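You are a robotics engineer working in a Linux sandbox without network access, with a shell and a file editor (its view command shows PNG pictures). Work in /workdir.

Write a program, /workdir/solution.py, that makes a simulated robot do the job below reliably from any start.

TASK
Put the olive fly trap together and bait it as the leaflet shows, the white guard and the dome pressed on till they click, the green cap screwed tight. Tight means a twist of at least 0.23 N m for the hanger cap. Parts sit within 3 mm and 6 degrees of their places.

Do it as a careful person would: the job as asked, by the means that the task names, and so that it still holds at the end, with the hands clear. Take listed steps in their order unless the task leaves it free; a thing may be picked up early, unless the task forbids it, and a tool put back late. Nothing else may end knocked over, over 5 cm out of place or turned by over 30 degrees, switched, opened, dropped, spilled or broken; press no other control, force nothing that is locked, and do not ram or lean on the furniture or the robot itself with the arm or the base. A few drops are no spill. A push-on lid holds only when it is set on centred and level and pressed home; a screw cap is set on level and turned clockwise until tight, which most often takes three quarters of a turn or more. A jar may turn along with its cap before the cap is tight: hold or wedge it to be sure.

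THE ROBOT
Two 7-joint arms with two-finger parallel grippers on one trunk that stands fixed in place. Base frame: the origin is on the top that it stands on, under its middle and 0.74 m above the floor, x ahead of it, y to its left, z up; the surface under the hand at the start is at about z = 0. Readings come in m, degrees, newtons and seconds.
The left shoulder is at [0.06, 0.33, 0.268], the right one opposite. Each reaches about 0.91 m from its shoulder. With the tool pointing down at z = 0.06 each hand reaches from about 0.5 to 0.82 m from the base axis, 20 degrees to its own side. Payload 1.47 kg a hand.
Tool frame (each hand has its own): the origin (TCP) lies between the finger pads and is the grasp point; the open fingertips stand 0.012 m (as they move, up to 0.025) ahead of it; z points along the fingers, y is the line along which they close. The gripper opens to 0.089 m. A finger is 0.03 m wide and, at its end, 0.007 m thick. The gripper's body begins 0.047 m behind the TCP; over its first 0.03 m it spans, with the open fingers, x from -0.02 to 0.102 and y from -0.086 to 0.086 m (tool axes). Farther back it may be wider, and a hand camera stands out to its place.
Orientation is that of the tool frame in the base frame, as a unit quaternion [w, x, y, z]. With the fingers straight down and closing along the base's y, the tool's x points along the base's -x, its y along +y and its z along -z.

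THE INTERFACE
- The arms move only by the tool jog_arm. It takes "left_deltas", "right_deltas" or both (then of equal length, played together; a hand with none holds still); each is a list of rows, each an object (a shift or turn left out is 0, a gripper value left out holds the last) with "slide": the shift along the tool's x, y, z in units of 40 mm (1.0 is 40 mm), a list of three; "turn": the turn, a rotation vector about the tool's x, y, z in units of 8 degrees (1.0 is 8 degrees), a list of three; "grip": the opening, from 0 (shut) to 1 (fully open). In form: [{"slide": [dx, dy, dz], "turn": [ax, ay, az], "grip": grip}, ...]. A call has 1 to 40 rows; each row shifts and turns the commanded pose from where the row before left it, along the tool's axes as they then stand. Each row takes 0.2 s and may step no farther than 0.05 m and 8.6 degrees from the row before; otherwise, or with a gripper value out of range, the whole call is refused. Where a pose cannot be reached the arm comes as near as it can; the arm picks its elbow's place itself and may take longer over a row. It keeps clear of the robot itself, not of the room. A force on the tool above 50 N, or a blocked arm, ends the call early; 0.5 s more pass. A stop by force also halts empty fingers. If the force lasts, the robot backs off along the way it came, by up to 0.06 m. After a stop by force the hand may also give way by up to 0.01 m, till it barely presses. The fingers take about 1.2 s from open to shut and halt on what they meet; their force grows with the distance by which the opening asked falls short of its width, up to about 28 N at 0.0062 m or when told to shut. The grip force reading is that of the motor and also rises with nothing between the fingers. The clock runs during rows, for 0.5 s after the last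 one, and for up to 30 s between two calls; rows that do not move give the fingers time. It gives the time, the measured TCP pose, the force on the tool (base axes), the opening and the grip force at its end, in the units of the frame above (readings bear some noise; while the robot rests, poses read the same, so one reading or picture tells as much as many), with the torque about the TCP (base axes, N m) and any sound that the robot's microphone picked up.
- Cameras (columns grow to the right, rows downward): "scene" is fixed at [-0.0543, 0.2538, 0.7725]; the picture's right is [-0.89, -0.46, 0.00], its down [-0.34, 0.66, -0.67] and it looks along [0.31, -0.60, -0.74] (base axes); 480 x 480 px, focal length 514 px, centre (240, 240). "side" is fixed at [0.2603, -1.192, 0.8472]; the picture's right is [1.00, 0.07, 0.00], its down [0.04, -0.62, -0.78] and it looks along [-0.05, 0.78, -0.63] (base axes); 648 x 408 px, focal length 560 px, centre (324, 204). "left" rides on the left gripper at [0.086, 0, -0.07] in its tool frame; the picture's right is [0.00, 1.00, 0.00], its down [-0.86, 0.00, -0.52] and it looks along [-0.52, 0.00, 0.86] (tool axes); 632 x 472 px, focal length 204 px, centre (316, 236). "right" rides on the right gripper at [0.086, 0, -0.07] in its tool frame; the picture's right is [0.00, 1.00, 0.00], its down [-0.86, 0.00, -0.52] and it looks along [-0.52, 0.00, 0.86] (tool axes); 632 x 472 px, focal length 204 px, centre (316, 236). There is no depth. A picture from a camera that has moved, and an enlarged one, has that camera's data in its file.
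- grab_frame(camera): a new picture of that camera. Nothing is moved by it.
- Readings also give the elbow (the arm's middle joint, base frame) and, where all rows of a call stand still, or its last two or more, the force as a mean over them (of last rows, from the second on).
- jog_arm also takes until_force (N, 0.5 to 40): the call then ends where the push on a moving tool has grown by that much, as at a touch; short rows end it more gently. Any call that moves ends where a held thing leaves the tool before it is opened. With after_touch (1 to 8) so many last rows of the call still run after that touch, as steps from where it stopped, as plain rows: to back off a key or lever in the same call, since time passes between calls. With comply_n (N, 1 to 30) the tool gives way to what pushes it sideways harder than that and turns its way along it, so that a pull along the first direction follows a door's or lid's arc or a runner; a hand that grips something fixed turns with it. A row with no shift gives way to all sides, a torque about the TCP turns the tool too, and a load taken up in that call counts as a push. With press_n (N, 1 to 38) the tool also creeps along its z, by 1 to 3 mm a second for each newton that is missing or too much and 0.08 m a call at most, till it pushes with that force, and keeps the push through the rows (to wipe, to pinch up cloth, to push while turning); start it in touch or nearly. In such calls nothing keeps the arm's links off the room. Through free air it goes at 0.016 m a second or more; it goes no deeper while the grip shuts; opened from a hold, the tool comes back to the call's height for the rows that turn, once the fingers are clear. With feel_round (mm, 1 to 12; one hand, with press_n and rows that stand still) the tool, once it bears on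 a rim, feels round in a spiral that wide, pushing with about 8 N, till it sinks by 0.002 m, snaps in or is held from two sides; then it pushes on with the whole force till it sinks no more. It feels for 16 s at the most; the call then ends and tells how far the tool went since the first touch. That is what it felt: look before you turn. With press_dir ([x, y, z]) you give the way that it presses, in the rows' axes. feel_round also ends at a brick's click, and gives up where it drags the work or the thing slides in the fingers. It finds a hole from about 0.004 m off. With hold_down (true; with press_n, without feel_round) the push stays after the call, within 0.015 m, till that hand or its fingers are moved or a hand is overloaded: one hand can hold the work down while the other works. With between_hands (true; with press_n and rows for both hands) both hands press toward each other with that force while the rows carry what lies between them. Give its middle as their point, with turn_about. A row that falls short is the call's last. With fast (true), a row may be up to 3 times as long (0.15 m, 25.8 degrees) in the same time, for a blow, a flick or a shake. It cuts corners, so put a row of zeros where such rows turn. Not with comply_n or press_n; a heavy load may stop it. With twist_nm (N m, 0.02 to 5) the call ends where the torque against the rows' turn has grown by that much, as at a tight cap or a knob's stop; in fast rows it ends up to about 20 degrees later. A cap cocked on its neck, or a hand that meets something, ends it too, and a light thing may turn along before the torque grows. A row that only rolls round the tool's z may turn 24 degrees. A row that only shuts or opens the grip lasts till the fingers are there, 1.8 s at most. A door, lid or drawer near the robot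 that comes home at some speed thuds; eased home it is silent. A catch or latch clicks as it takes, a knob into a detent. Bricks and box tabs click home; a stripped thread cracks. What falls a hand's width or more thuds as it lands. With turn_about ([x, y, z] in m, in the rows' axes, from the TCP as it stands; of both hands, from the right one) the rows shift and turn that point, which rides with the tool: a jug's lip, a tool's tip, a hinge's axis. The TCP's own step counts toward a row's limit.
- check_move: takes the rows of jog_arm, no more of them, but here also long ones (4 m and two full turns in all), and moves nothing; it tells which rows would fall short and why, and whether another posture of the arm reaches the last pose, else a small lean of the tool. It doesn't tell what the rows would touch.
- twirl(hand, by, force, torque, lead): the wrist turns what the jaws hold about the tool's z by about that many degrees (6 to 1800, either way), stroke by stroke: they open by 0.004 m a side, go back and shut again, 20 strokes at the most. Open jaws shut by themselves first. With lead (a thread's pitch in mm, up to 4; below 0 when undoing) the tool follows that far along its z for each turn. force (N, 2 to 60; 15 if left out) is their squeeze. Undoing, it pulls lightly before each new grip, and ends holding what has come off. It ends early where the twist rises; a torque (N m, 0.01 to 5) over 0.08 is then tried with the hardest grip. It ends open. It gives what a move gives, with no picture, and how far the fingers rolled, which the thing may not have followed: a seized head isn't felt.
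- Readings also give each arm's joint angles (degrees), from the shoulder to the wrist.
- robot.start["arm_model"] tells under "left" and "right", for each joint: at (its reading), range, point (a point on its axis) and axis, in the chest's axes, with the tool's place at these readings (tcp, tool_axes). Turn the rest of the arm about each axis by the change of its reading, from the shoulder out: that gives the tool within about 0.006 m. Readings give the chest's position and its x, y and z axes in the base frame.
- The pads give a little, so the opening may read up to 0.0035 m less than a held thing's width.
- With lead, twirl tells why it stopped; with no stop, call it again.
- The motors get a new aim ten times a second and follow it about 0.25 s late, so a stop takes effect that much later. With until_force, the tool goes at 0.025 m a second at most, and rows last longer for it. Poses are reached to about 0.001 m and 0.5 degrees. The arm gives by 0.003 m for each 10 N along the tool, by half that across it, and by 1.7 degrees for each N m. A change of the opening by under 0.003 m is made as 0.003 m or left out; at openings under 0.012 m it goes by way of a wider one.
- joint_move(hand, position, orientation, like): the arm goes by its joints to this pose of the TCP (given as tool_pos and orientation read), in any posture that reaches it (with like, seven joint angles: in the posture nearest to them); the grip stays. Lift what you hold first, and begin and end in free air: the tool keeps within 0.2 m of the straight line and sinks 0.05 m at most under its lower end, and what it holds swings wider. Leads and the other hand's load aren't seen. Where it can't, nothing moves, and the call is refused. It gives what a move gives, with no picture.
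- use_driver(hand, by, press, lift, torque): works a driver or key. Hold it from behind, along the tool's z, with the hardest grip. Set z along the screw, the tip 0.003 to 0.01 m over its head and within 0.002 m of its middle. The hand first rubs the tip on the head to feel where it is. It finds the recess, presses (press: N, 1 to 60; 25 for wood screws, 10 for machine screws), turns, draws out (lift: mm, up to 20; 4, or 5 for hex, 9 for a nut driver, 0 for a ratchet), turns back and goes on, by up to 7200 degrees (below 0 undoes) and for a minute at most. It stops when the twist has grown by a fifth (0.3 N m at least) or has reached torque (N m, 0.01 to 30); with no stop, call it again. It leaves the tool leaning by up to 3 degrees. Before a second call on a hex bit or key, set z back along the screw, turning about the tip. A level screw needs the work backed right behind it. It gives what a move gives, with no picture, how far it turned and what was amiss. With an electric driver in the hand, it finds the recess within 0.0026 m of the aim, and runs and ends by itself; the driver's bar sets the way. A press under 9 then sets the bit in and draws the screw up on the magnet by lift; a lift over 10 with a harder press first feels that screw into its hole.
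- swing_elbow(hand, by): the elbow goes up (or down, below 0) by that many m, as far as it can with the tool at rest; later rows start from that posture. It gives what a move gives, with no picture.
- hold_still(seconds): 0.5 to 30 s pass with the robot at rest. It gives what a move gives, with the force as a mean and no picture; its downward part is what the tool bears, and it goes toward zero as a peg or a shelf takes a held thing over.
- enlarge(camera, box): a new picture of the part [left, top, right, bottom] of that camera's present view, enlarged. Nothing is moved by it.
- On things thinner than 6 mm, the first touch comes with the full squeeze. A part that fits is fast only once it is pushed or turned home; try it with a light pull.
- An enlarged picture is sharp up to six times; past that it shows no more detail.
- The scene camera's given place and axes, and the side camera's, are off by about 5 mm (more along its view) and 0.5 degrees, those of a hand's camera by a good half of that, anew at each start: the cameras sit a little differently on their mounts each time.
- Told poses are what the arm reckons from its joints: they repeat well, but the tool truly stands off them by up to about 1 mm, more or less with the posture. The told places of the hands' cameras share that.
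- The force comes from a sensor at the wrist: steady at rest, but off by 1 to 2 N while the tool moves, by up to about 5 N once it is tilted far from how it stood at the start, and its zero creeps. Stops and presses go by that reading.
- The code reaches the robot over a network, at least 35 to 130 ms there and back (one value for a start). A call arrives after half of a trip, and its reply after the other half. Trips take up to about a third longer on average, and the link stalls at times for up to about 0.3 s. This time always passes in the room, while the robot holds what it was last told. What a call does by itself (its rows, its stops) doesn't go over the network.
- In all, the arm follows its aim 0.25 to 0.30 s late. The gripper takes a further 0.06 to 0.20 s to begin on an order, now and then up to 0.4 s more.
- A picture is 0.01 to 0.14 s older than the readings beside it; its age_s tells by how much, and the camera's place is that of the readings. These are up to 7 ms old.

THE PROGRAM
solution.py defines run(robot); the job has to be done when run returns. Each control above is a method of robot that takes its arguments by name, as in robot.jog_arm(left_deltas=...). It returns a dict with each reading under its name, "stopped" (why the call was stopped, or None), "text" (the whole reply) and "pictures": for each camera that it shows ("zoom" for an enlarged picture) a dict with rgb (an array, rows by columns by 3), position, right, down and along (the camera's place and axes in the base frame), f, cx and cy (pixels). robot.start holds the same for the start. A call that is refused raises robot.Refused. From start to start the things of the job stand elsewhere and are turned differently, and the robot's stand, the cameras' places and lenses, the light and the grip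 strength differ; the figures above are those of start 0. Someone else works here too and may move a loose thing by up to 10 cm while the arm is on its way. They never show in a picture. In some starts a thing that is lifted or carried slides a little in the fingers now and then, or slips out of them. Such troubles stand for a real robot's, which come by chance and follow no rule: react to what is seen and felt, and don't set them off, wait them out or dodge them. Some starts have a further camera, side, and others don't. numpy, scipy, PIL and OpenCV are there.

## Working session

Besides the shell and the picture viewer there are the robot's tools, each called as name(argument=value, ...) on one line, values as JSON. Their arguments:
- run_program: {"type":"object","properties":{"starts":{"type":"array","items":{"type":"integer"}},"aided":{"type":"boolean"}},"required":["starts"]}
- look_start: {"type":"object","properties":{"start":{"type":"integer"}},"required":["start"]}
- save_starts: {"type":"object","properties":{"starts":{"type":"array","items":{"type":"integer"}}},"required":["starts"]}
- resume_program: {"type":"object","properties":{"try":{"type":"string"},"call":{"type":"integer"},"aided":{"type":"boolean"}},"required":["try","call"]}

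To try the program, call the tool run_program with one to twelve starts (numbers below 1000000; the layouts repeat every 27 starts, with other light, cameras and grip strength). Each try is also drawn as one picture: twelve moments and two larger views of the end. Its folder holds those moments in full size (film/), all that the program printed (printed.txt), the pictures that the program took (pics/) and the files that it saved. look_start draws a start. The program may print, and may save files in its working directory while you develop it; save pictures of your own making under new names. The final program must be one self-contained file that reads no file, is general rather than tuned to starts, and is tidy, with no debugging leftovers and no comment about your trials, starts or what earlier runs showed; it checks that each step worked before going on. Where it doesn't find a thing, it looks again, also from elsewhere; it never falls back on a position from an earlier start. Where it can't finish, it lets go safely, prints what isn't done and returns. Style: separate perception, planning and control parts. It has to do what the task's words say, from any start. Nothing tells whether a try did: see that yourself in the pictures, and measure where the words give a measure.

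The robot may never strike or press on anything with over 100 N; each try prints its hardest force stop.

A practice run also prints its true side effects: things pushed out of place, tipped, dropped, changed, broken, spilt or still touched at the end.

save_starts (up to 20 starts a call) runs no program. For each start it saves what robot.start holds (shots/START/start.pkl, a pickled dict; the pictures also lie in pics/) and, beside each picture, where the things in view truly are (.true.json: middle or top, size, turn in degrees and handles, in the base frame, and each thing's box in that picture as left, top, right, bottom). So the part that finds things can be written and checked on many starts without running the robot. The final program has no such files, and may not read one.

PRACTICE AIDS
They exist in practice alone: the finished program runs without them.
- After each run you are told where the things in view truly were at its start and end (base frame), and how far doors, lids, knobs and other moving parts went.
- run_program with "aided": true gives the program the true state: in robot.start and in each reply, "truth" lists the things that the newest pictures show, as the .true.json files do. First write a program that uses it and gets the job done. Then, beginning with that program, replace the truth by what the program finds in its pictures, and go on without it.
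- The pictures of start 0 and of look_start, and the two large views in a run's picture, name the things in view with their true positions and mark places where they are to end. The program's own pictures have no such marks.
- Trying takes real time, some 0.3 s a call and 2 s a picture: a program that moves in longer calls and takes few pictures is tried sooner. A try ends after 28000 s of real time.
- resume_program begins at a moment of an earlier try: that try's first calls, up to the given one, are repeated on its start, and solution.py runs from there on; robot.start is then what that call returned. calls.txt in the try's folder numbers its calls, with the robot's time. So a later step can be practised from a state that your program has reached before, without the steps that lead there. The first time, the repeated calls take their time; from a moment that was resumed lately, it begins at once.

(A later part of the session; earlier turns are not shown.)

run_program(starts=[1,2,6], aided=true)

```text
start 1: the program ran to its end; ended at 455 s after 340 calls; force stops 0; side effects: none; picture: runs/021_start1/film.png
truly, at the start (base frame, m): fly trap base middle [0.356, 0.278, 0.021], turned -134.0 degrees; bait tablet middle [0.233, 0.265, 0.01], turned -92.0 degrees; bait tablet middle [0.306, 0.483, 0.01], turned 102.0 degrees; lure cage middle [0.359, 0.535, 0.024], turned 123.0 degrees; scent lure middle [0.234, 0.152, 0.026], turned 109.0 degrees; bee guard middle [0.334, 0.125, 0.007], turned 169.0 degrees; trap dome middle [0.126, 0.118, 0.054], turned -176.0 degrees; hanger cap middle [0.266, -0.22, 0.025], turned 12.0 degrees; fly trap leaflet middle [0.59, 0.181, 0.133], turned -84.0 degrees; left harvest box middle [0.59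, 0.64, 0.038], turned -92.0 degrees; right harvest box middle [0.59, -0.24, 0.038], turned -88.0 degrees
truly, at the end (base frame, m): fly trap base middle [0.369, 0.283, 0.021], turned 150.0 degrees; bait tablet middle [0.333, 0.302, 0.014], turned 27.0 degrees; bait tablet middle [0.404, 0.264, 0.014], turned -17.0 degrees; lure cage middle [0.368, 0.283, 0.128], turned 118.0 degrees; scent lure middle [0.369, 0.283, 0.134], turned 76.0 degrees; bee guard middle [0.369, 0.283, 0.04], turned 93.0 degrees; trap dome middle [0.369, 0.283, 0.084], turned -72.0 degrees; hanger cap middle [0.369, 0.283, 0.159], turned -155.0 degrees
F[-0.5, -0.6, -0.5] Tz-0.02 q3 118 q7 -49  
   416.3 l roll<regrip_cap<screw_tight  p[366.2, 281.7, 169.1] y -89 l -0 w61.2 F[-0.4, -0.8, -0.4] Tz-0.02 q3 135 q7 126  
   418.3 l feel_down<regrip_cap<screw_tight p[365.6, 281.7, 145.1] y -89 l  0 w61.2 F[-0.8, -0.6, -0.5] Tz-0.02 q3 131 q7 126  
   422.5 l bear<screw_tight             p[369.5, 281.0, 144.7] y -89 l  0 w50.0 F[-6.4, -0.1, 28.5] Tz0.03 q3 130 q7 126  
   424.2 l bear<screw_tight             p[371.1, 281.3, 144.2] y -93 l  0 w50.0 F[-5.1, 1.0, 30.2] Tz0.26 q3 129 q7 122  
   425.8 l bear<screw_tight             p[371.8, 280.8, 143.3] y -98 l  1 w50.0 F[-2.8, 0.0, 29.4] Tz0.31 q3 128 q7 118  
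   427.4 l bear<screw_tight             p[372.5, 280.3, 143.1] y-103 l  1 w50.0 F[0.9, -2.1, 27.8] Tz0.34 q3 127 q7 114  
   429.1 l bear<screw_tight             p[372.5, 280.6, 143.0] y-108 l  1 w50.0 F[0.4, -2.4, 28.4] Tz0.37 q3 126 q7 110  
   430.8 l bear<screw_tight             p[372.3, 280.6, 143.0] y-113 l  1 w50.0 F[-2.5, -1.8, 31.7] Tz0.35 q3 126 q7 105  
   432.4 l bear<screw_tight             p[372.7, 280.4, 143.0] y-118 l  1 w50.0 F[0.2, -2.1, 31.0] Tz0.32 q3 125 q7 101  
   434.0 l bear<screw_tight             p[372.2, 280.4, 143.0] y-123 l  0 w50.0 F[-1.9, -1.8, 29.6] Tz0.44 q3 124 q7 97  
   435.7 l bear<screw_tight             p[372.3, 280.5, 142.9] y-128 l  0 w50.0 F[-1.3, -1.9, 31.8] Tz0.33 q3 123 q7 92  
   437.4 l bear<screw_tight             p[372.0, 280.3, 143.0] y-133 l  1 w50.0 F[-1.9, -2.1, 29.9] Tz0.39 q3 122 q7 88  
   439.0 l bear<screw_tight             p[371.5, 280.0, 143.0] y-138 l  0 w50.0 F[-0.9, -2.3, 29.8] Tz0.40 q3 122 q7 84  
The cap took a twist of 0.36 N m.
   440.9 l open<let_go                  p[371.5, 280.0, 143.4] y-138 l  0 w61.6 F[-0.4, -0.7, 0.9] Tz-0.01 q3 122 q7 84  
   443.3 l check                        p[365.7, 280.5, 230.0] y-139 l  0 w61.9 F[-0.5, -0.9, -0.8] Tz-0.01 q3 133 q7 83  
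   sits hanger cap 0.0 0.0
   444.6 l rise<lift_to<leap            p[365.4, 281.0, 250.3] y-139 l  0 w61.6 F[-0.2, -0.7, -0.5] Tz-0.02 q3 135 q7 82  
   446.1 l rise<lift_to<leap            p[365.0, 280.5, 300.1] y-139 l  0 w61.9 F[-0.6, -0.7, -0.5] Tz-0.02 q3 139 q7 81  
   450.9 l reach<rest<withdraw          p[155.8, 593.0, 350.1] y-110 l -0 w61.6 F[-0.3, -1.1, -0.7] Tz-0.01 q3 142 q7 60  
   455.3 l take_posture<leap<rest       p[156.1, 592.9, 350.0] y-110 l  0 w61.6 F[-0.4, -1.0, -0.6] Tz-0.01 q3 -1 q7 1  
The trap is put together and baited.
real 516 cpu 9 pictures 71

start 2: the program ran to its end; ended at 496 s after 454 calls; force stops 0; side effects: none; picture: runs/021_start2/film.png
truly, at the start (base frame, m): fly trap base middle [0.213, -0.051, 0.021], turned 149.0 degrees; bait tablet middle [0.056, -0.231, 0.01], turned -179.0 degrees; bait tablet middle [0.441, 0.184, 0.01], turned -138.0 degrees; lure cage middle [0.292, 0.18, 0.024], turned -49.0 degrees; scent lure middle [0.385, -0.045, 0.026], turned 142.0 degrees; bee guard middle [0.344, 0.048, 0.007], turned 87.0 degrees; trap dome middle [0.278, -0.249, 0.054], turned -74.0 degrees; hanger cap middle [0.234, -0.416, 0.025], turned -145.0 degrees; fly trap leaflet middle [0.564, -0.119, 0.133], turned -90.0 degrees
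truly, at the end (base frame, m): fly trap base middle [0.25, 0.065, 0.021], turned -151.0 degrees; bait tablet middle [0.215, 0.046, 0.014], turned 69.0 degrees; bait tablet middle [0.285, 0.085, 0.014], turned -115.0 degrees; lure cage middle [0.249, 0.065, 0.128], turned -1.0 degrees; scent lure middle [0.25, 0.065, 0.134], turned -127.0 degrees; bee guard middle [0.25, 0.065, 0.04], turned 177.0 degrees; trap dome middle [0.25, 0.065, 0.084], turned -88.0 degrees; hanger cap middle [0.318, -0.502, 0.025], turned 146.0 degrees
 F[2.0, 0.5, -0.3] Tz0.14 q3 -2 q7 -0  
   462.4 r pick                         p[315.4, -500.0, 199.4] y-214 l-15 w68.1 F[0.8, 0.4, 0.0] Tz-0.04 q3 -1 q7 2  
   464.1 r pick                         p[314.9, -499.9, 98.0] y-214 l-15 w68.3 F[0.5, 0.5, 0.3] Tz-0.03 q3 -3 q7 2  
   465.0 r pick                         p[315.1, -499.9, 91.9] y-214 l-15 w68.1 F[0.6, 0.5, 0.1] Tz-0.03 q3 -2 q7 3  
   468.4 r feel_down<pick               p[316.2, -501.0, 37.8] y-214 l-15 w68.1 F[0.5, 0.2, 0.2] Tz-0.03 q3 -0 q7 4  
   469.3 r pick                         p[315.2, -500.1, 36.4] y-214 l-15 w68.1 F[0.6, 0.4, 0.5] Tz-0.02 q3 -2 q7 3  
   471.9 r open<pick                    p[314.7, -499.8, 36.3] y-214 l-15 w72.0 F[0.6, 0.4, 0.2] Tz-0.04 q3 -3 q7 3  
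hanger cap: the fingers did not close on it as they should
   473.6 r back_off<regain              p[299.8, -489.3, 104.4] y-214 l-15 w72.0 F[0.8, 0.4, 0.1] Tz-0.04 q3 -3 q7 3  
   475.7 r rise<lift_to<back_off        p[299.5, -489.5, 199.8] y-214 l-15 w72.0 F[0.6, 0.5, -0.2] Tz-0.04 q3 -1 q7 1  
   477.0 r open<pick                    p[299.5, -489.6, 199.7] y-214 l-15 w68.1 F[0.6, 0.5, -0.3] Tz-0.03 q3 -1 q7 1  
   478.6 r pick                         p[331.9, -511.5, 200.2] y-214 l 20 w68.1 F[1.2, 0.3, -0.1] Tz0.04 q3 -2 q7 1  
   480.3 r pick                         p[331.2, -510.2, 97.2] y-214 l 20 w68.1 F[1.3, 0.6, -0.6] Tz0.06 q3 -3 q7 0  
   481.2 r pick                         p[330.9, -510.9, 93.0] y-214 l 20 w68.1 F[1.7, 0.6, -0.3] Tz0.06 q3 -3 q7 0  
   484.8 r feel_down<pick               p[331.6, -512.0, 33.3] y-214 l 20 w68.1 F[1.5, 0.4, 0.0] Tz0.05 q3 -3 q7 -1  
   485.7 r pick                         p[331.8, -510.5, 33.5] y-214 l 20 w68.1 F[1.5, 0.6, 0.0] Tz0.08 q3 -3 q7 -0  
   488.6 r open<pick                    p[331.9, -510.5, 33.7] y-214 l 20 w72.5 F[1.7, 0.5, 0.0] Tz0.05 q3 -3 q7 -0  
hanger cap: the fingers did not close on it as they should
   490.4 r back_off<regain              p[351.4, -523.0, 99.9] y-214 l 20 w72.5 F[1.4, 0.5, -0.3] Tz0.05 q3 -3 q7 0  
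   492.4 r rise<lift_to<back_off        p[351.2, -523.5, 199.7] y-214 l 20 w72.5 F[1.6, 0.4, -0.6] Tz0.05 q3 -4 q7 1  
Stopped: hanger cap did not work out. Not done: hanger cap.
   493.9 r rise<lift_to<leap            p[351.4, -523.5, 249.9] y-214 l 20 w72.5 F[1.6, 0.5, -0.5] Tz0.07 q3 -4 q7 1  
   495.6 r take_posture<leap<reach      p[155.7, -592.8, 350.4] y-250 l -0 w72.5 F[1.2, 0.3, -0.4] Tz-0.01 q3 -2 q7 1  
real 489 cpu 16 pictures 103

start 6: the program ran to its end; ended at 658 s after 562 calls; force stops 0; side effects: none; picture: runs/021_start6/film.png
truly, at the start (base frame, m): fly trap base middle [0.22, 0.171, 0.021], turned 89.0 degrees; bait tablet middle [0.108, 0.147, 0.01], turned 102.0 degrees; bait tablet middle [0.272, 0.363, 0.01], turned -136.0 degrees; lure cage middle [0.104, 0.2, 0.024], turned -43.0 degrees; scent lure middle [0.052, 0.198, 0.026], turned 141.0 degrees; bee guard middle [0.208, 0.373, 0.007], turned 72.0 degrees; trap dome middle [0.158, -0.024, 0.054], turned -10.0 degrees; hanger cap middle [0.169, -0.184, 0.025], turned -5.0 degrees; fly trap leaflet middle [0.545, 0.144, 0.133], turned -94.0 degrees; left harvest box middle [0.54, 0.59, 0.038], turned -92.0 degrees
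truly, at the end (base frame, m): fly trap base middle [0.35, 0.102, 0.021], turned -155.0 degrees; bait tablet middle [0.314, 0.084, 0.014], turned -166.0 degrees; bait tablet middle [0.385, 0.12, 0.014], turned 14.0 degrees; lure cage middle [0.349, 0.102, 0.128], turned 96.0 degrees; bee guard middle [0.35, 0.102, 0.04], turned -143.0 degrees; trap dome middle [0.35, 0.102, 0.084], turned 159.0 degrees; hanger cap middle [0.35, 0.102, 0.159], turned -86.0 degrees
wn<regrip_cap<screw_tight p[348.0, 99.2, 164.5] y -24 l -0 w61.3 F[-0.1, 0.9, 0.0] Tz-0.02 q3 27 q7 -94  
   625.1 r roll<screw_tight             p[350.1, 100.9, 163.9] y-110 l -0 w50.5 F[-0.1, -0.2, 0.5] Tz-0.02 q3 18 q7 -11 stopped in row 7 (right hand): the torque grew by the amount asked; the commanded pose is  
   626.4 r open<let_go<regrip_cap       p[350.2, 101.1, 164.0] y-110 l -0 w61.3 F[0.0, 0.4, 0.3] Tz-0.01 q3 18 q7 -11  
   627.3 r regrip_cap<screw_tight       p[349.5, 101.8, 170.3] y-110 l  0 w61.3 F[0.1, 0.3, 0.5] Tz-0.01 q3 18 q7 -11  
   628.8 r roll<regrip_cap<screw_tight  p[349.7, 101.6, 169.6] y -24 l  0 w61.3 F[0.3, 0.2, 0.5] Tz-0.01 q3 28 q7 -94  
   630.9 r feel_down<regrip_cap<screw_tight p[350.0, 100.9, 145.5] y -24 l -0 w61.3 F[0.2, 0.4, 0.5] Tz0.00 q3 28 q7 -94  
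   635.0 r bear<screw_tight             p[352.9, 105.6, 145.3] y -24 l -0 w50.0 F[-3.8, -6.3, 30.1] Tz-0.03 q3 28 q7 -93  
   636.7 r bear<screw_tight             p[353.1, 106.2, 144.5] y -29 l -0 w50.0 F[-1.7, -3.0, 28.6] Tz0.19 q3 27 q7 -89  
   638.4 r bear<screw_tight             p[353.5, 106.7, 144.0] y -33 l -0 w50.0 F[-1.1, -1.7, 29.7] Tz0.29 q3 26 q7 -84  
   640.1 r bear<screw_tight             p[354.5, 107.4, 144.2] y -38 l -0 w50.0 F[1.2, -1.0, 30.4] Tz0.32 q3 26 q7 -79  
   641.7 r bear<screw_tight             p[354.5, 107.1, 144.1] y -43 l -0 w50.0 F[1.1, -0.9, 30.1] Tz0.32 q3 25 q7 -75  
   643.4 r bear<screw_tight             p[354.7, 107.0, 144.1] y -48 l -0 w49.7 F[1.2, -0.5, 30.0] Tz0.33 q3 24 q7 -70  
   645.1 r bear<screw_tight             p[355.0, 106.9, 144.0] y -53 l -0 w49.7 F[1.5, 0.0, 28.6] Tz0.31 q3 24 q7 -65  
   646.8 r bear<screw_tight             p[354.8, 107.4, 144.0] y -58 l -0 w49.7 F[1.4, -1.4, 30.0] Tz0.38 q3 23 q7 -60  
   648.4 r bear<screw_tight             p[355.1, 107.2, 143.8] y -63 l -0 w49.7 F[0.8, -1.1, 30.0] Tz0.36 q3 22 q7 -55  
The cap took a twist of 0.37 N m.
   650.3 r open<let_go                  p[355.1, 107.2, 144.2] y -63 l -0 w62.1 F[0.1, 0.5, 1.5] Tz-0.01 q3 22 q7 -55  
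   652.8 r check                        p[351.8, 102.4, 225.2] y -64 l -1 w62.1 F[0.1, 0.3, 0.2] Tz-0.01 q3 24 q7 -57  
   sits hanger cap 0.0 0.0
   654.2 r rise<lift_to<leap            p[351.7, 102.0, 249.6] y -64 l -1 w62.1 F[0.5, 0.3, 0.1] Tz-0.01 q3 24 q7 -58  
   657.5 r take_posture<leap<reach      p[155.1, -593.6, 350.8] y-250 l  0 w62.1 F[-0.1, 0.2, 0.2] Tz-0.01 q3 -2 q7 1  
The trap is put together and baited.
real 732 cpu 22 pictures 112
```

```bash
cd /workdir && cat > ev.sh <<'EOF'
# events of a run
for d in "$@"; do echo "== $d"; grep -v "^ *[0-9.]* [lr] " $d/printed.txt | grep -v "in hand\|  sits" | cut -c1-200 | uniq -c | head -${N:-40}; done
EOF
sh ev.sh runs/021_*; cut -c1-170 runs/021_start1/printed.txt | sed 's/rise<lift_to/lift/; s/take_posture<leap/leap/' | sed -n 8,135p
```

```text
== runs/021_start1
      1    CANNOT right [0.358 0.281 0.3  ] [-180.   -0.] right hand would fall short: row 2, 3 (row 2: the arm is stretched; short by 0.018 m and 0.0 degrees; no clear posture reaches the last pose from here
      1    CANNOT right [0.358 0.281 0.274] [-180.   -0.] right hand would fall short: row 2 (row 2: the arm is stretched; short by 0.007 m and 0.0 degrees; no clear posture reaches the last pose from here; i
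      1    CANNOT right [0.36  0.282 0.3  ] [-120.    0.] right hand would fall short: row 1, 2, 3 (row 1: the arm is stretched; short by 0.008 m and 0.0 degrees; no clear posture reaches the last pose from h
      1    CANNOT right [0.36  0.282 0.274] [-120.    0.] right hand would fall short: row 1, 2 (row 1: the arm is stretched; short by 0.004 m and 0.0 degrees; no clear posture reaches the last pose from here
      1 The cap took a twist of 0.36 N m.
      1 The trap is put together and baited.
      1 real 516 cpu 9 pictures 71
== runs/021_start2
      1 tablet: it slipped out of the fingers
      1 hanger cap: things are not where they were
      9 hanger cap: the fingers did not close on it as they should
      1 Stopped: hanger cap did not work out. Not done: hanger cap.
      1 real 489 cpu 16 pictures 103
== runs/021_start6
      2    CANNOT right [0.116 0.133 0.031] [-60. -20.] right hand would fall short: row 16, 17, 18 (row 16: the arm would meet the other arm; short by 0.006 m and 4.0 degrees; another posture of the arm reac
      1 tablet: it is not where it was
      1 dome: it slipped out of the fingers
      1 hanger cap: the arm fell short
      1    CANNOT left [0.315 0.127 0.2  ] [-152.   -0.] left hand would fall short: row 1, 2 (row 1: joint 6, 7 at its end (1 is at the shoulder); short by 0.008 m and 0.0 degrees; another posture of the arm
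      1    CANNOT left [0.315 0.127 0.184] [-152.   -0.] left hand would fall short: row 1 (row 1: joint 6, 7 at its end (1 is at the shoulder); short by 0.008 m and 0.0 degrees; another posture of the arm re
      1    CANNOT left [0.315 0.127 0.25 ] [-152.   -0.] left hand would fall short: row 1, 2, 3, 4, 5 (row 1: joint 6, 7 at its end (1 is at the shoulder); short by 0.008 m and 0.0 degrees; another posture o
      1    CANNOT left [0.315 0.127 0.209] [-152.   -0.] left hand would fall short: row 2 (row 2: joint 6, 7 at its end (1 is at the shoulder); short by 0.015 m and 0.0 degrees; another posture of the arm re
      1    CANNOT left [0.315 0.127 0.3  ] [-152.   -0.] left hand would fall short: row 1, 2, 3, 4, 5, 6, 7 (row 1: joint 6, 7 at its end (1 is at the shoulder); short by 0.01 m and 0.0 degrees; another post
      1    CANNOT left [0.315 0.127 0.234] [-152.   -0.] left hand would fall short: row 1, 2, 3, 4 (row 1: joint 6, 7 at its end (1 is at the shoulder); short by 0.008 m and 0.0 degrees; another posture of t
      1    CANNOT left [0.291 0.054 0.35 ] [-230.    0.] left hand would fall short: row 1 (row 1: joint 6, 7 at its end (1 is at the shoulder); short by 0.01 m and 0.0 degrees; another posture of the arm rea
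      1    CANNOT left [0.315 0.127 0.25 ] [-152.   -0.] left hand would fall short: row 1, 2, 3, 4, 5 (row 1: joint 6, 7 at its end (1 is at the shoulder); short by 0.008 m and 0.0 degrees; another posture o
      1    CANNOT left [0.315 0.127 0.209] [-152.   -0.] left hand would fall short: row 2 (row 2: joint 6, 7 at its end (1 is at the shoulder); short by 0.015 m and 0.0 degrees; another posture of the arm re
      1    CANNOT left [0.315 0.127 0.3  ] [-152.   -0.] left hand would fall short: row 1, 2, 3, 4, 5, 6, 7 (row 1: joint 6, 7 at its end (1 is at the shoulder); short by 0.01 m and 0.0 degrees; another post
      1    CANNOT left [0.315 0.127 0.234] [-152.   -0.] left hand would fall short: row 1, 2, 3, 4 (row 1: joint 6, 7 at its end (1 is at the shoulder); short by 0.008 m and 0.0 degrees; another posture of t
      1    CANNOT left [0.339 0.354 0.35 ] [-175.    0.] left hand would fall short: row 1 (row 1: joint 6, 7 at its end (1 is at the shoulder); short by 0.01 m and 0.0 degrees; another posture of the arm rea
      1    CANNOT left [0.315 0.127 0.25 ] [-152.   -0.] left hand would fall short: row 1, 2, 3, 4, 5 (row 1: joint 6, 7 at its end (1 is at the shoulder); short by 0.008 m and 0.0 degrees; another posture o
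      1    CANNOT left [0.315 0.127 0.209] [-152.   -0.] left hand would fall short: row 2 (row 2: joint 6, 7 at its end (1 is at the shoulder); short by 0.015 m and 0.0 degrees; another posture of the arm re
      1    CANNOT left [0.315 0.127 0.3  ] [-152.   -0.] left hand would fall short: row 1, 2, 3, 4, 5, 6, 7 (row 1: joint 6, 7 at its end (1 is at the shoulder); short by 0.01 m and 0.0 degrees; another post
      1    CANNOT left [0.315 0.127 0.234] [-152.   -0.] left hand would fall short: row 1, 2, 3, 4 (row 1: joint 6, 7 at its end (1 is at the shoulder); short by 0.008 m and 0.0 degrees; another posture of t
      1    CANNOT left [0.156 0.593 0.35 ] [-110.    0.] left hand would fall short: row 1 (row 1: joint 6, 7 at its end (1 is at the shoulder); short by 0.01 m and 0.0 degrees; another posture of the arm rea
      1    CANNOT left [0.315 0.127 0.2  ] [-152.   -0.] left hand would fall short: row 1, 2 (row 1: joint 6, 7 at its end (1 is at the shoulder); short by 0.008 m and 0.0 degrees; another posture of the arm
      1    CANNOT left [0.315 0.127 0.184] [-152.   -0.] left hand would fall short: row 1 (row 1: joint 6, 7 at its end (1 is at the shoulder); short by 0.008 m and 0.0 degrees; another posture of the arm re
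      1    CANNOT left [0.315 0.127 0.3  ] [-152.   -0.] left hand would fall short: row 1, 2, 3, 4, 5, 6, 7 (row 1: joint 6, 7 at its end (1 is at the shoulder); short by 0.01 m and 0.0 degrees; another post
      1    CANNOT left [0.315 0.127 0.234] [-152.   -0.] left hand would fall short: row 1, 2, 3, 4 (row 1: joint 6, 7 at its end (1 is at the shoulder); short by 0.008 m and 0.0 degrees; another posture of t
      1    CANNOT left [0.138 0.04  0.3  ] [-255.   10.] left hand would fall short: row 1 (row 1: joint 6, 7 at its end (1 is at the shoulder); short by 0.01 m and 0.0 degrees; another posture of the arm rea
      1    CANNOT left [0.315 0.127 0.2  ] [-152.   -0.] left hand would fall short: row 1, 2 (row 1: joint 6, 7 at its end (1 is at the shoulder); short by 0.008 m and 0.0 degrees; another posture of the arm
      1    CANNOT left [0.315 0.127 0.184] [-152.   -0.] left hand would fall short: row 1 (row 1: joint 6, 7 at its end (1 is at the shoulder); short by 0.008 m and 0.0 degrees; another posture of the arm re
      1    CANNOT left [0.315 0.127 0.3  ] [-152.   -0.] left hand would fall short: row 1, 2, 3, 4, 5, 6, 7 (row 1: joint 6, 7 at its end (1 is at the shoulder); short by 0.01 m and 0.0 degrees; another post
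      1    CANNOT left [0.315 0.127 0.234] [-152.   -0.] left hand would fall short: row 1, 2, 3, 4 (row 1: joint 6, 7 at its end (1 is at the shoulder); short by 0.008 m and 0.0 degrees; another posture of t
      1    CANNOT left [0.441 0.152 0.3  ] [-205.  -15.] left hand would fall short: row 1 (row 1: joint 6, 7 at its end (1 is at the shoulder); short by 0.011 m and 0.0 degrees; another posture of the arm re
      1    CANNOT left [0.315 0.127 0.2  ] [-152.   -0.] left hand would fall short: row 1, 2 (row 1: joint 6, 7 at its end (1 is at the shoulder); short by 0.008 m and 0.0 degrees; another posture of the arm
      1    CANNOT left [0.315 0.127 0.184] [-152.   -0.] left hand would fall short: row 1 (row 1: joint 6, 7 at its end (1 is at the shoulder); short by 0.008 m and 0.0 degrees; another posture of the arm re
      1    CANNOT left [0.315 0.127 0.3  ] [-152.   -0.] left hand would fall short: row 1, 2, 3, 4, 5, 6, 7 (row 1: joint 6, 7 at its end (1 is at the shoulder); short by 0.01 m and 0.0 degrees; another post
      1    CANNOT left [0.315 0.127 0.234] [-152.   -0.] left hand would fall short: row 1, 2, 3, 4 (row 1: joint 6, 7 at its end (1 is at the shoulder); short by 0.008 m and 0.0 degrees; another posture of t
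      1    CANNOT left [0.404 0.571 0.3  ] [-145.  -15.] left hand would fall short: row 1 (row 1: joint 6, 7 at its end (1 is at the shoulder); short by 0.01 m and 0.0 degrees; another posture of the arm rea
      1    CANNOT left [0.315 0.127 0.2  ] [-152.   -0.] left hand would fall short: row 1, 2 (row 1: joint 6, 7 at its end (1 is at the shoulder); short by 0.008 m and 0.0 degrees; another posture of the arm
      1    CANNOT left [0.315 0.127 0.184] [-152.   -0.] left hand would fall short: row 1 (row 1: joint 6, 7 at its end (1 is at the shoulder); short by 0.008 m and 0.0 degrees; another posture of the arm re
      1    CANNOT left [0.315 0.127 0.3  ] [-152.   -0.] left hand would fall short: row 1, 2, 3, 4, 5, 6, 7 (row 1: joint 6, 7 at its end (1 is at the shoulder); short by 0.01 m and 0.0 degrees; another post
      1    CANNOT left [0.315 0.127 0.234] [-152.   -0.] left hand would fall short: row 1, 2, 3, 4 (row 1: joint 6, 7 at its end (1 is at the shoulder); short by 0.008 m and 0.0 degrees; another posture of t
    18.2 l leap<reach      p[155.5, 593.5, 350.2] y-110 l  0 w88.7 F[0.0, -0.1, 0.0] Tz0.00 q3 -2 q7 1  
    19.1 r reach<survey                 p[155.7, -592.9, 349.8] y-250 l  0 w88.7 F[0.3, -0.3, 0.2] Tz-0.01 q3 -2 q7 1  
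    21.3 r leap<reach      p[339.1, -353.7, 349.6] y-185 l -0 w88.7 F[0.3, -0.5, 0.1] Tz-0.01 q3 0 q7 0  
    24.1 r leap<reach      p[291.7, -54.7, 349.5] y-130 l -0 w88.7 F[0.0, -0.4, -0.1] Tz-0.01 q3 2 q7 -1  
    28.4 r leap<reach      p[156.0, -593.6, 349.4] y-250 l  0 w88.7 F[0.1, 0.2, 0.2] Tz0.00 q3 -2 q7 1  
    31.1 l leap<choose_grasp p[233.5, 264.2, 199.6] y-225 l 20 w88.7 F[-0.1, 0.1, -0.1] Tz0.02 q3 1 q7 -16  
    32.9 l open<pick                    p[233.9, 264.3, 199.8] y-225 l 20 w38.3 F[-0.1, 0.0, -0.2] Tz0.02 q3 1 q7 -16  
    33.7 l pick                         p[233.9, 264.4, 199.8] y-225 l 20 w38.3 F[-0.1, 0.0, -0.3] Tz0.02 q3 1 q7 -16  
    35.7 l pick                         p[233.7, 264.3, 65.5] y-225 l 20 w38.3 F[-0.2, 0.0, 0.0] Tz0.00 q3 1 q7 -13  
    36.7 l pick                         p[234.3, 263.9, 60.9] y-225 l 20 w38.3 F[-0.2, -0.2, 0.0] Tz0.00 q3 1 q7 -12  
    38.9 l feel_down<pick               p[233.8, 264.6, 31.1] y-225 l 20 w38.3 F[0.0, 0.0, 0.2] Tz0.02 q3 1 q7 -12  
    45.8 l set_down                     p[370.5, 415.7, 46.1] y-120 l 20 w20.3 F[-0.2, -0.1, 0.0] Tz-0.01 q3 -20 q7 23  
   in hand tablet [-0.2 -0.1 -0. ] tilt 0 expected 0.4
    46.7 l set_down                     p[371.1, 414.9, 46.2] y-120 l 21 w20.3 F[0.0, -0.2, -0.2] Tz-0.03 q3 -20 q7 23  
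    49.3 l feel_down<set_down           p[371.3, 415.1, 31.1] y-120 l 21 w20.3 F[0.1, 0.0, 0.3] Tz-0.02 q3 -20 q7 21 stopped in row 10 (left hand): the force on the tool 
    50.5 l open<let_go<set_down         p[371.2, 415.1, 31.0] y-120 l 21 w33.1 F[0.0, 0.0, 0.2] Tz-0.02 q3 -20 q7 21  
    52.3 l back_off<set_down            p[383.1, 436.7, 96.7] y-120 l 21 w33.1 F[0.1, 0.0, 0.0] Tz-0.03 q3 -22 q7 26  
    54.5 l lift<back_off        p[382.6, 436.2, 199.4] y-120 l 20 w33.1 F[-0.1, -0.1, -0.1] Tz-0.02 q3 -21 q7 32  
    56.2 l open<calibrate<choose_grasp  p[382.7, 436.2, 199.6] y-120 l 21 w88.7 F[0.1, -0.2, 0.1] Tz-0.04 q3 -21 q7 32  
    57.7 l leap<calibrate  p[356.0, 277.5, 199.2] y-125 l -0 w88.7 F[0.0, -0.1, 0.0] Tz0.00 q3 1 q7 65  
    59.5 l calibrate<choose_grasp<pick  p[355.2, 278.5, 112.3] y-125 l  0 w88.7 F[-0.1, -0.3, 0.2] Tz0.00 q3 1 q7 64  
    62.4 l calibrate<choose_grasp<pick  p[357.2, 277.2, 112.7] y-190 l -0 w88.7 F[-0.1, -0.3, -0.1] Tz0.00 q3 -10 q7 4  
    64.5 l calibrate<choose_grasp<pick  p[355.6, 277.9, 112.2] y-230 l -0 w88.7 F[-0.1, -0.1, -0.2] Tz0.00 q3 -16 q7 -33  
    66.6 l lift<leap            p[355.4, 278.5, 199.5] y-230 l  0 w88.7 F[0.1, -0.2, 0.0] Tz-0.01 q3 -15 q7 -32  
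    68.2 l leap<choose_grasp p[373.8, 411.5, 200.2] y-225 l -0 w88.7 F[0.0, -0.3, 0.0] Tz-0.01 q3 -1 q7 -59  
    70.0 l open<pick                    p[373.8, 411.1, 200.1] y-225 l  0 w38.3 F[0.0, -0.3, -0.1] Tz-0.01 q3 -1 q7 -59  
    70.8 l pick                         p[373.7, 411.1, 200.1] y-225 l  0 w38.3 F[0.0, -0.3, 0.0] Tz-0.01 q3 -1 q7 -59  
    72.8 l pick                         p[374.9, 411.6, 72.7] y-225 l  0 w38.3 F[0.1, -0.1, 0.1] Tz-0.01 q3 -2 q7 -59  
    73.8 l pick                         p[374.5, 410.0, 68.2] y-225 l  0 w38.3 F[0.0, -0.2, 0.1] Tz0.00 q3 -2 q7 -59  
    76.0 l feel_down<pick               p[373.6, 410.5, 37.6] y-225 l -0 w38.3 F[-0.3, 0.0, -0.1] Tz0.00 q3 -2 q7 -59  
    81.5 l reach<line_up<insert         p[330.1, 253.5, 91.8] y-134 l -0 w20.0 F[-0.3, -0.1, -0.2] Tz0.00 q3 29 q7 47  
   in hand tablet [-0.3  0.9  0.2] tilt 0 expected 0.1
    82.6 l line_up<insert               p[331.2, 251.4, 92.1] y-134 l -0 w20.0 F[0.0, -0.2, -0.2] Tz0.00 q3 29 q7 48  
    85.2 l feel_down<insert             p[330.7, 252.1, 52.7] y-134 l -0 w20.0 F[-0.2, -0.1, 0.0] Tz0.00 q3 32 q7 49  
    86.4 l feel_down<insert             p[330.8, 252.0, 49.8] y-134 l  0 w20.0 F[0.1, -0.1, 0.2] Tz0.00 q3 32 q7 49  
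    88.4 l feel_down<insert             p[331.0, 252.4, 41.8] y-134 l  0 w20.0 F[0.1, -0.3, 0.2] Tz0.00 q3 33 q7 50 stopped in row 6 (left hand): the force on the tool ch
    89.5 l open<let_go                  p[331.0, 252.4, 41.7] y-134 l  0 w25.2 F[-0.1, -0.2, 0.0] Tz0.00 q3 33 q7 50  
    90.9 l check                        p[330.8, 252.5, 79.2] y-134 l  0 w25.2 F[-0.1, -0.1, -0.1] Tz0.00 q3 30 q7 48  
   sits tablet 0.7 0.0
    93.5 l lift<leap            p[330.8, 252.6, 200.5] y-134 l -0 w25.2 F[-0.1, -0.2, -0.1] Tz0.01 q3 22 q7 48  
    94.8 l leap<choose_grasp p[305.6, 478.9, 200.1] y -90 l  0 w25.2 F[0.1, -0.2, 0.0] Tz0.00 q3 -0 q7 58  
    96.2 l open<pick                    p[306.0, 478.4, 199.7] y -90 l  0 w39.2 F[-0.2, -0.3, 0.2] Tz0.00 q3 0 q7 59  
    97.0 l pick                         p[306.0, 478.4, 199.7] y -90 l -0 w39.2 F[-0.2, -0.2, -0.2] Tz0.00 q3 0 q7 59  
    99.0 l pick                         p[305.5, 478.5, 73.7] y -90 l  0 w39.2 F[-0.1, -0.1, -0.1] Tz0.00 q3 -0 q7 58  
   100.0 l pick                         p[306.6, 478.5, 67.6] y -90 l -0 w39.2 F[-0.4, 0.0, -0.2] Tz0.00 q3 0 q7 59  
   102.2 l feel_down<pick               p[306.0, 478.5, 38.1] y -90 l -0 w39.2 F[-0.3, -0.1, 0.2] Tz0.00 q3 0 q7 59  
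   107.0 l reach<line_up<insert         p[381.1, 303.9, 92.0] y-134 l -0 w20.0 F[0.0, 0.0, -0.1] Tz0.00 q3 14 q7 47  
   in hand tablet [-1.1  0.6 -0.1] tilt 0 expected 0.2
   108.2 l line_up<insert               p[381.1, 304.4, 92.2] y-134 l -0 w20.0 F[-0.1, 0.0, 0.0] Tz0.00 q3 14 q7 47  
   110.8 l feel_down<insert             p[381.3, 304.8, 54.3] y-134 l  0 w20.0 F[-0.3, -0.2, 0.0] Tz0.00 q3 14 q7 47  
   112.1 l feel_down<insert             p[381.0, 304.5, 50.0] y-134 l -0 w20.0 F[-0.2, 0.0, 0.0] Tz0.00 q3 15 q7 48  
   114.0 l feel_down<insert             p[381.7, 304.4, 42.1] y-134 l -0 w20.0 F[-0.2, -0.1, 0.2] Tz0.01 q3 15 q7 49 stopped in row 5 (left hand): the force on the tool c
   115.0 l open<let_go                  p[381.7, 304.4, 42.1] y-134 l -0 w25.2 F[-0.3, -0.1, -0.1] Tz0.00 q3 15 q7 49  
   116.5 l check                        p[381.6, 303.6, 79.3] y-134 l -0 w25.2 F[-0.5, -0.2, -0.3] Tz0.00 q3 14 q7 47  
   sits tablet 0.7 0.0
   119.8 l lift<leap            p[382.1, 304.0, 249.5] y-134 l -0 w25.2 F[-0.4, -0.3, -0.1] Tz-0.01 q3 11 q7 46  
   122.0 l leap<reach      p[155.8, 593.6, 349.8] y-110 l -0 w25.2 F[-0.1, -0.1, -0.1] Tz0.00 q3 -1 q7 1  
   123.6 r open<calibrate<choose_grasp  p[156.3, -592.6, 350.2] y-250 l  0 w88.7 F[0.1, -0.2, 0.0] Tz-0.01 q3 -2 q7 1  
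   131.6 r calibrate<choose_grasp<pick  p[569.9, -107.6, 284.4] y-128 l  0 w88.7 F[0.4, -0.3, 0.2] Tz-0.02 q3 42 q7 -19  
   137.4 r calibrate<choose_grasp<pick  p[356.9, 278.5, 112.3] y -76 l -0 w88.7 F[0.4, -0.3, 0.1] Tz-0.01 q3 44 q7 -23  
   139.5 r calibrate<choose_grasp<pick  p[356.1, 278.7, 112.5] y-116 l -0 w88.7 F[0.3, -0.5, 0.0] Tz-0.02 q3 38 q7 14  
   141.6 r calibrate<choose_grasp<pick  p[356.6, 277.8, 111.8] y-156 l -0 w88.7 F[0.1, -0.2, 0.2] Tz-0.01 q3 30 q7 52  
   143.7 r lift<leap            p[355.7, 277.6, 199.3] y-156 l -0 w88.7 F[0.1, -0.4, -0.3] Tz0.00 q3 31 q7 50  
   145.6 r leap<choose_grasp p[334.1, 124.6, 200.3] y-180 l -0 w88.7 F[0.2, -0.1, 0.4] Tz0.00 q3 2 q7 59  
   147.1 r open<pick                    p[334.1, 124.5, 200.1] y-180 l -0 w59.9 F[0.2, -0.1, 0.2] Tz-0.01 q3 2 q7 59  
   148.0 r pick                         p[334.3, 125.7, 200.3] y-180 l  0 w59.9 F[0.2, -0.2, 0.2] Tz-0.01 q3 2 q7 59  
   150.2 r pick                         p[334.0, 125.8, 61.0] y-180 l  0 w59.9 F[-0.1, -0.1, 0.2] Tz0.00 q3 2 q7 60  
   151.1 r pick                         p[334.1, 124.3, 56.8] y-180 l -0 w59.9 F[0.0, -0.3, 0.1] Tz-0.01 q3 2 q7 60  
   153.4 r feel_down<pick               p[334.3, 125.3, 26.0] y-180 l -0 w59.9 F[0.0, -0.2, 0.2] Tz-0.01 q3 2 q7 60  
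   154.3 r pick                         p[334.3, 125.3, 27.4] y-180 l -0 w59.9 F[0.0, -0.1, 0.3] Tz-0.01 q3 2 q7 60  
   159.4 r reach<line_up<insert         p[355.8, 277.1, 81.6] y-180 l -0 w41.6 F[0.1, -0.3, -0.1] Tz0.00 q3 3 q7 65  
   in hand bee guard [0.1 0.2 0.1] tilt 0 expected 0.2
   160.6 r line_up<insert               p[356.0, 278.1, 81.5] y-180 l -0 w41.6 F[0.1, 0.1, -0.1] Tz-0.01 q3 3 q7 66  
   161.6 r feel_down<insert             p[356.4, 278.9, 76.2] y-180 l -0 w41.6 F[0.3, -0.1, 0.0] Tz0.00 q3 3 q7 66  
   162.9 r feel_down<insert             p[355.6, 277.0, 71.4] y-180 l -0 w41.6 F[0.1, -0.4, 0.2] Tz0.00 q3 3 q7 65  
   164.8 r feel_down<insert             p[356.3, 278.4, 61.8] y-180 l -0 w41.6 F[0.2, -0.3, 0.6] Tz0.00 q3 3 q7 65 stopped in row 7 (right hand): the force on the tool ch
   166.1 r open<let_go                  p[356.3, 278.4, 61.7] y-180 l -0 w54.0 F[0.2, -0.3, 0.1] Tz-0.01 q3 3 q7 65  
   167.1 r press_home                   p[355.1, 277.9, 83.3] y-180 l -0 w54.0 F[0.1, -0.3, -0.2] Tz-0.02 q3 3 q7 65  
   168.6 r open<press_home              p[355.3, 278.1, 83.7] y-180 l -0 w24.8 F[0.2, -0.1, 0.0] Tz-0.02 q3 3 q7 65  
   169.4 r press_home                   p[356.6, 278.3, 79.5] y-180 l -0 w24.8 F[0.1, -0.4, 0.4] Tz0.00 q3 3 q7 65  
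   171.2 r feel_down<press_home         p[356.5, 278.4, 73.5] y-180 l -0 w24.8 F[0.1, -0.4, 0.4] Tz-0.01 q3 3 q7 65 stopped in row 6 (right hand): the force on the tool c
   173.7 r feel_down<press_till_click<press_home p[356.8, 279.8, 73.3] y-180 l  0 w24.8 F[0.2, -0.5, 1.6] Tz0.00 q3 3 q7 65 stopped in row 10 (right hand): the force on t
   177.0 r feel_down<press_till_click<press_home p[358.2, 282.0, 72.4] y-180 l -0 w24.8 F[0.0, -0.5, 1.0] Tz-0.01 q3 3 q7 65 stopped in row 13 (right hand): the force on 
   178.2 r check                        p[357.4, 281.3, 102.5] y-180 l -0 w24.8 F[0.0, -0.3, 0.1] Tz-0.01 q3 3 q7 65  
   sits bee guard 0.0 0.0
   181.2 r lift<leap            p[357.5, 281.2, 248.9] y-180 l -0 w24.8 F[0.1, -0.2, -0.4] Tz-0.01 q3 4 q7 65  
   CANNOT right [0.358 0.281 0.3  ] [-180.   -0.] right hand would fall short: row 2, 3 (row 2: the arm is stretched; short by 0.018 m and 0.0 degrees; no clear posture r
   CANNOT right [0.358 0.281 0.274] [-180.   -0.] right hand would fall short: row 2 (row 2: the arm is stretched; short by 0.007 m and 0.0 degrees; no clear posture reac
   189.4 r reach<rest<use               p[502.5, -424.5, 248.2] y-220 l -0 w24.8 F[0.1, 0.0, 0.1] Tz-0.01 q3 -22 q7 29  
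   194.4 r reach<rest<use               p[156.8, -593.2, 352.4] y-250 l -0 w24.8 F[0.0, -0.3, 0.2] Tz-0.02 q3 -30 q7 26  
   196.2 r leap<rest       p[156.4, -592.9, 349.6] y-250 l  0 w24.8 F[0.1, 0.0, 0.1] Tz-0.01 q3 -1 q7 1  
   199.8 l leap<choose_grasp p[125.8, 118.0, 200.0] y  45 l  0 w25.2 F[-0.4, -0.5, 0.3] Tz0.00 q3 1 q7 -63  
   201.1 l open<pick                    p[125.7, 117.9, 200.1] y  45 l  0 w56.0 F[-0.3, -0.4, 0.1] Tz0.00 q3 1 q7 -63  
   202.0 l pick                         p[125.7, 117.9, 200.1] y  45 l  0 w56.0 F[-0.2, -0.5, 0.2] Tz0.00 q3 1 q7 -63  
   203.3 l pick                         p[126.9, 118.2, 150.0] y  45 l -0 w56.0 F[-0.1, -0.4, 0.4] Tz-0.01 q3 0 q7 -63  
   204.3 l pick                         p[125.1, 117.7, 145.2] y  45 l  0 w56.0 F[-0.2, -0.5, 0.2] Tz-0.01 q3 1 q7 -63  
   206.6 l feel_down<pick               p[126.1, 118.3, 115.0] y  45 l  0 w56.0 F[-0.3, -0.4, 0.2] Tz-0.01 q3 1 q7 -63  
   215.5 l reach<line_up<insert         p[307.3, 232.8, 174.1] y-135 l -0 w40.0 F[-0.3, -0.6, -0.5] Tz0.00 q3 14 q7 58  
   in hand dome [0.2 0.4 0. ] tilt 0 expected 0.2
   217.6 l line_up<insert               p[358.0, 282.9, 174.0] y-135 l -0 w40.0 F[-0.3, -0.5, -0.7] Tz0.00 q3 8 q7 50  
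   218.8 l feel_down<insert             p[358.1, 280.8, 163.1] y-135 l -0 w40.0 F[-0.2, -0.4, -0.7] Tz0.00 q3 8 q7 51  
   220.1 l feel_down<insert             p[357.4, 282.1, 159.2] y-135 l -0 w40.0 F[-0.3, -0.4, -0.6] Tz0.00 q3 8 q7 50  
   222.5 l feel_down<insert             p[358.5, 281.8, 146.3] y-135 l -0 w40.0 F[-0.2, -0.6, 0.3] Tz-0.01 q3 8 q7 50 stopped in row 9 (left hand): the force on the tool 
   223.7 l open<let_go                  p[358.5, 281.8, 146.3] y-135 l -0 w50.8 F[-0.2, -0.6, -0.1] Tz0.00 q3 8 q7 50  
   225.0 l press_home                   p[358.4, 282.1, 175.2] y-135 l -0 w50.8 F[-0.3, -0.5, -0.2] Tz-0.01 q3 8 q7 50  
   226.2 l open<press_home              p[358.3, 282.2, 175.1] y-135 l -0 w24.8 F[-0.3, -0.6, -0.1] Tz0.00 q3 8 q7 50  
   227.1 l press_home                   p[358.6, 282.0, 170.8] y-135 l -0 w24.8 F[-0.5, -0.6, -0.1] Tz0.00 q3 8 q7 50  
   228.7 l feel_down<press_home         p[358.8, 281.8, 164.2] y-135 l -0 w24.8 F[-0.1, -0.6, 0.7] Tz0.00 q3 8 q7 50 stopped in row 5 (left hand): the force on the tool c
   231.3 l feel_down<press_till_click<press_home p[359.9, 282.1, 163.1] y-135 l  0 w24.8 F[-0.5, -0.5, 0.1] Tz0.00 q3 8 q7 50 stopped in row 9 (left hand): the force on t
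   232.6 l check                        p[358.7, 282.1, 193.3] y-135 l  0 w24.8 F[-0.3, -0.6, -0.3] Tz0.00 q3 8 q7 50  
   sits dome 0.0 0.0
   233.8 l lift<leap            p[358.4, 282.0, 199.6] y-135 l  0 w24.8 F[-0.4, -0.6, -0.4] Tz-0.01 q3 8 q7 50  
   236.8 l leap<choose_grasp p[358.9, 535.3, 199.9] y-210 l -0 w24.8 F[-0.1, -0.6, -0.1] Tz0.00 q3 -2 q7 -64  
   238.2 l open<pick                    p[359.0, 535.0, 199.8] y-210 l -0 w43.9 F[-0.1, -0.7, 0.0] Tz0.00 q3 -2 q7 -64  
   239.0 l pick                         p[358.6, 534.8, 200.0] y-210 l -0 w43.9 F[-0.2, -0.7, -0.2] Tz0.00 q3 -2 q7 -64  
   240.8 l pick                         p[358.8, 535.4, 98.8] y-210 l  0 w43.9 F[0.0, -0.5, 0.3] Tz0.00 q3 -3 q7 -64  
   241.8 l pick                         p[359.3, 534.5, 93.2] y-210 l  0 w43.9 F[-0.2, -0.7, -0.1] Tz0.00 q3 -2 q7 -63  
   244.0 l feel_down<pick               p[359.1, 535.0, 63.3] y-210 l -0 w43.9 F[-0.2, -0.6, 0.3] Tz-0.01 q3 -3 q7 -64  
   249.9 l reach<line_up<insert         p[360.6, 282.1, 212.7] y-135 l -1 w25.9 F[-0.4, -0.4, -0.1] Tz-0.01 q3 28 q7 38  
   in hand lure cage [-1.5  0.4 -0.2] tilt 0 expected 0.2
   251.0 l line_up<insert               p[359.9, 283.7, 213.9] y-135 l -0 w25.9 F[-0.2, -0.7, 0.0] Tz0.00 q3 27 q7 38  
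   252.1 l feel_down<insert             p[359.4, 282.9, 207.2] y-135 l -0 w25.9 F[-0.4, -0.6, 0.0] Tz0.00 q3 28 q7 38  
   253.1 l feel_down<insert             p[359.9, 282.4, 203.0] y-135 l -0 w25.9 F[-0.3, -0.7, 0.2] Tz0.00 q3 28 q7 38  
   257.7 l feel_down<insert             p[360.4, 282.2, 167.4] y-135 l -1 w25.9 F[-0.3, -0.7, 0.8] Tz0.00 q3 30 q7 39 stopped in row 19 (left hand): the force on the tool
   258.7 l open<let_go                  p[360.3, 282.2, 167.3] y-135 l -1 w37.6 F[-0.3, -0.7, 0.2] Tz0.00 q3 30 q7 39  
   260.1 l check                        p[360.1, 283.2, 206.6] y-135 l -1 w37.6 F[-0.3, -0.6, 0.2] Tz0.00 q3 27 q7 38  
   sits lure cage 0.0 0.0
   261.7 l lift<leap            p[360.8, 283.2, 249.5] y-135 l -1 w37.6 F[-0.3, -0.7, 0.2] Tz-0.01 q3 25 q7 39  
```

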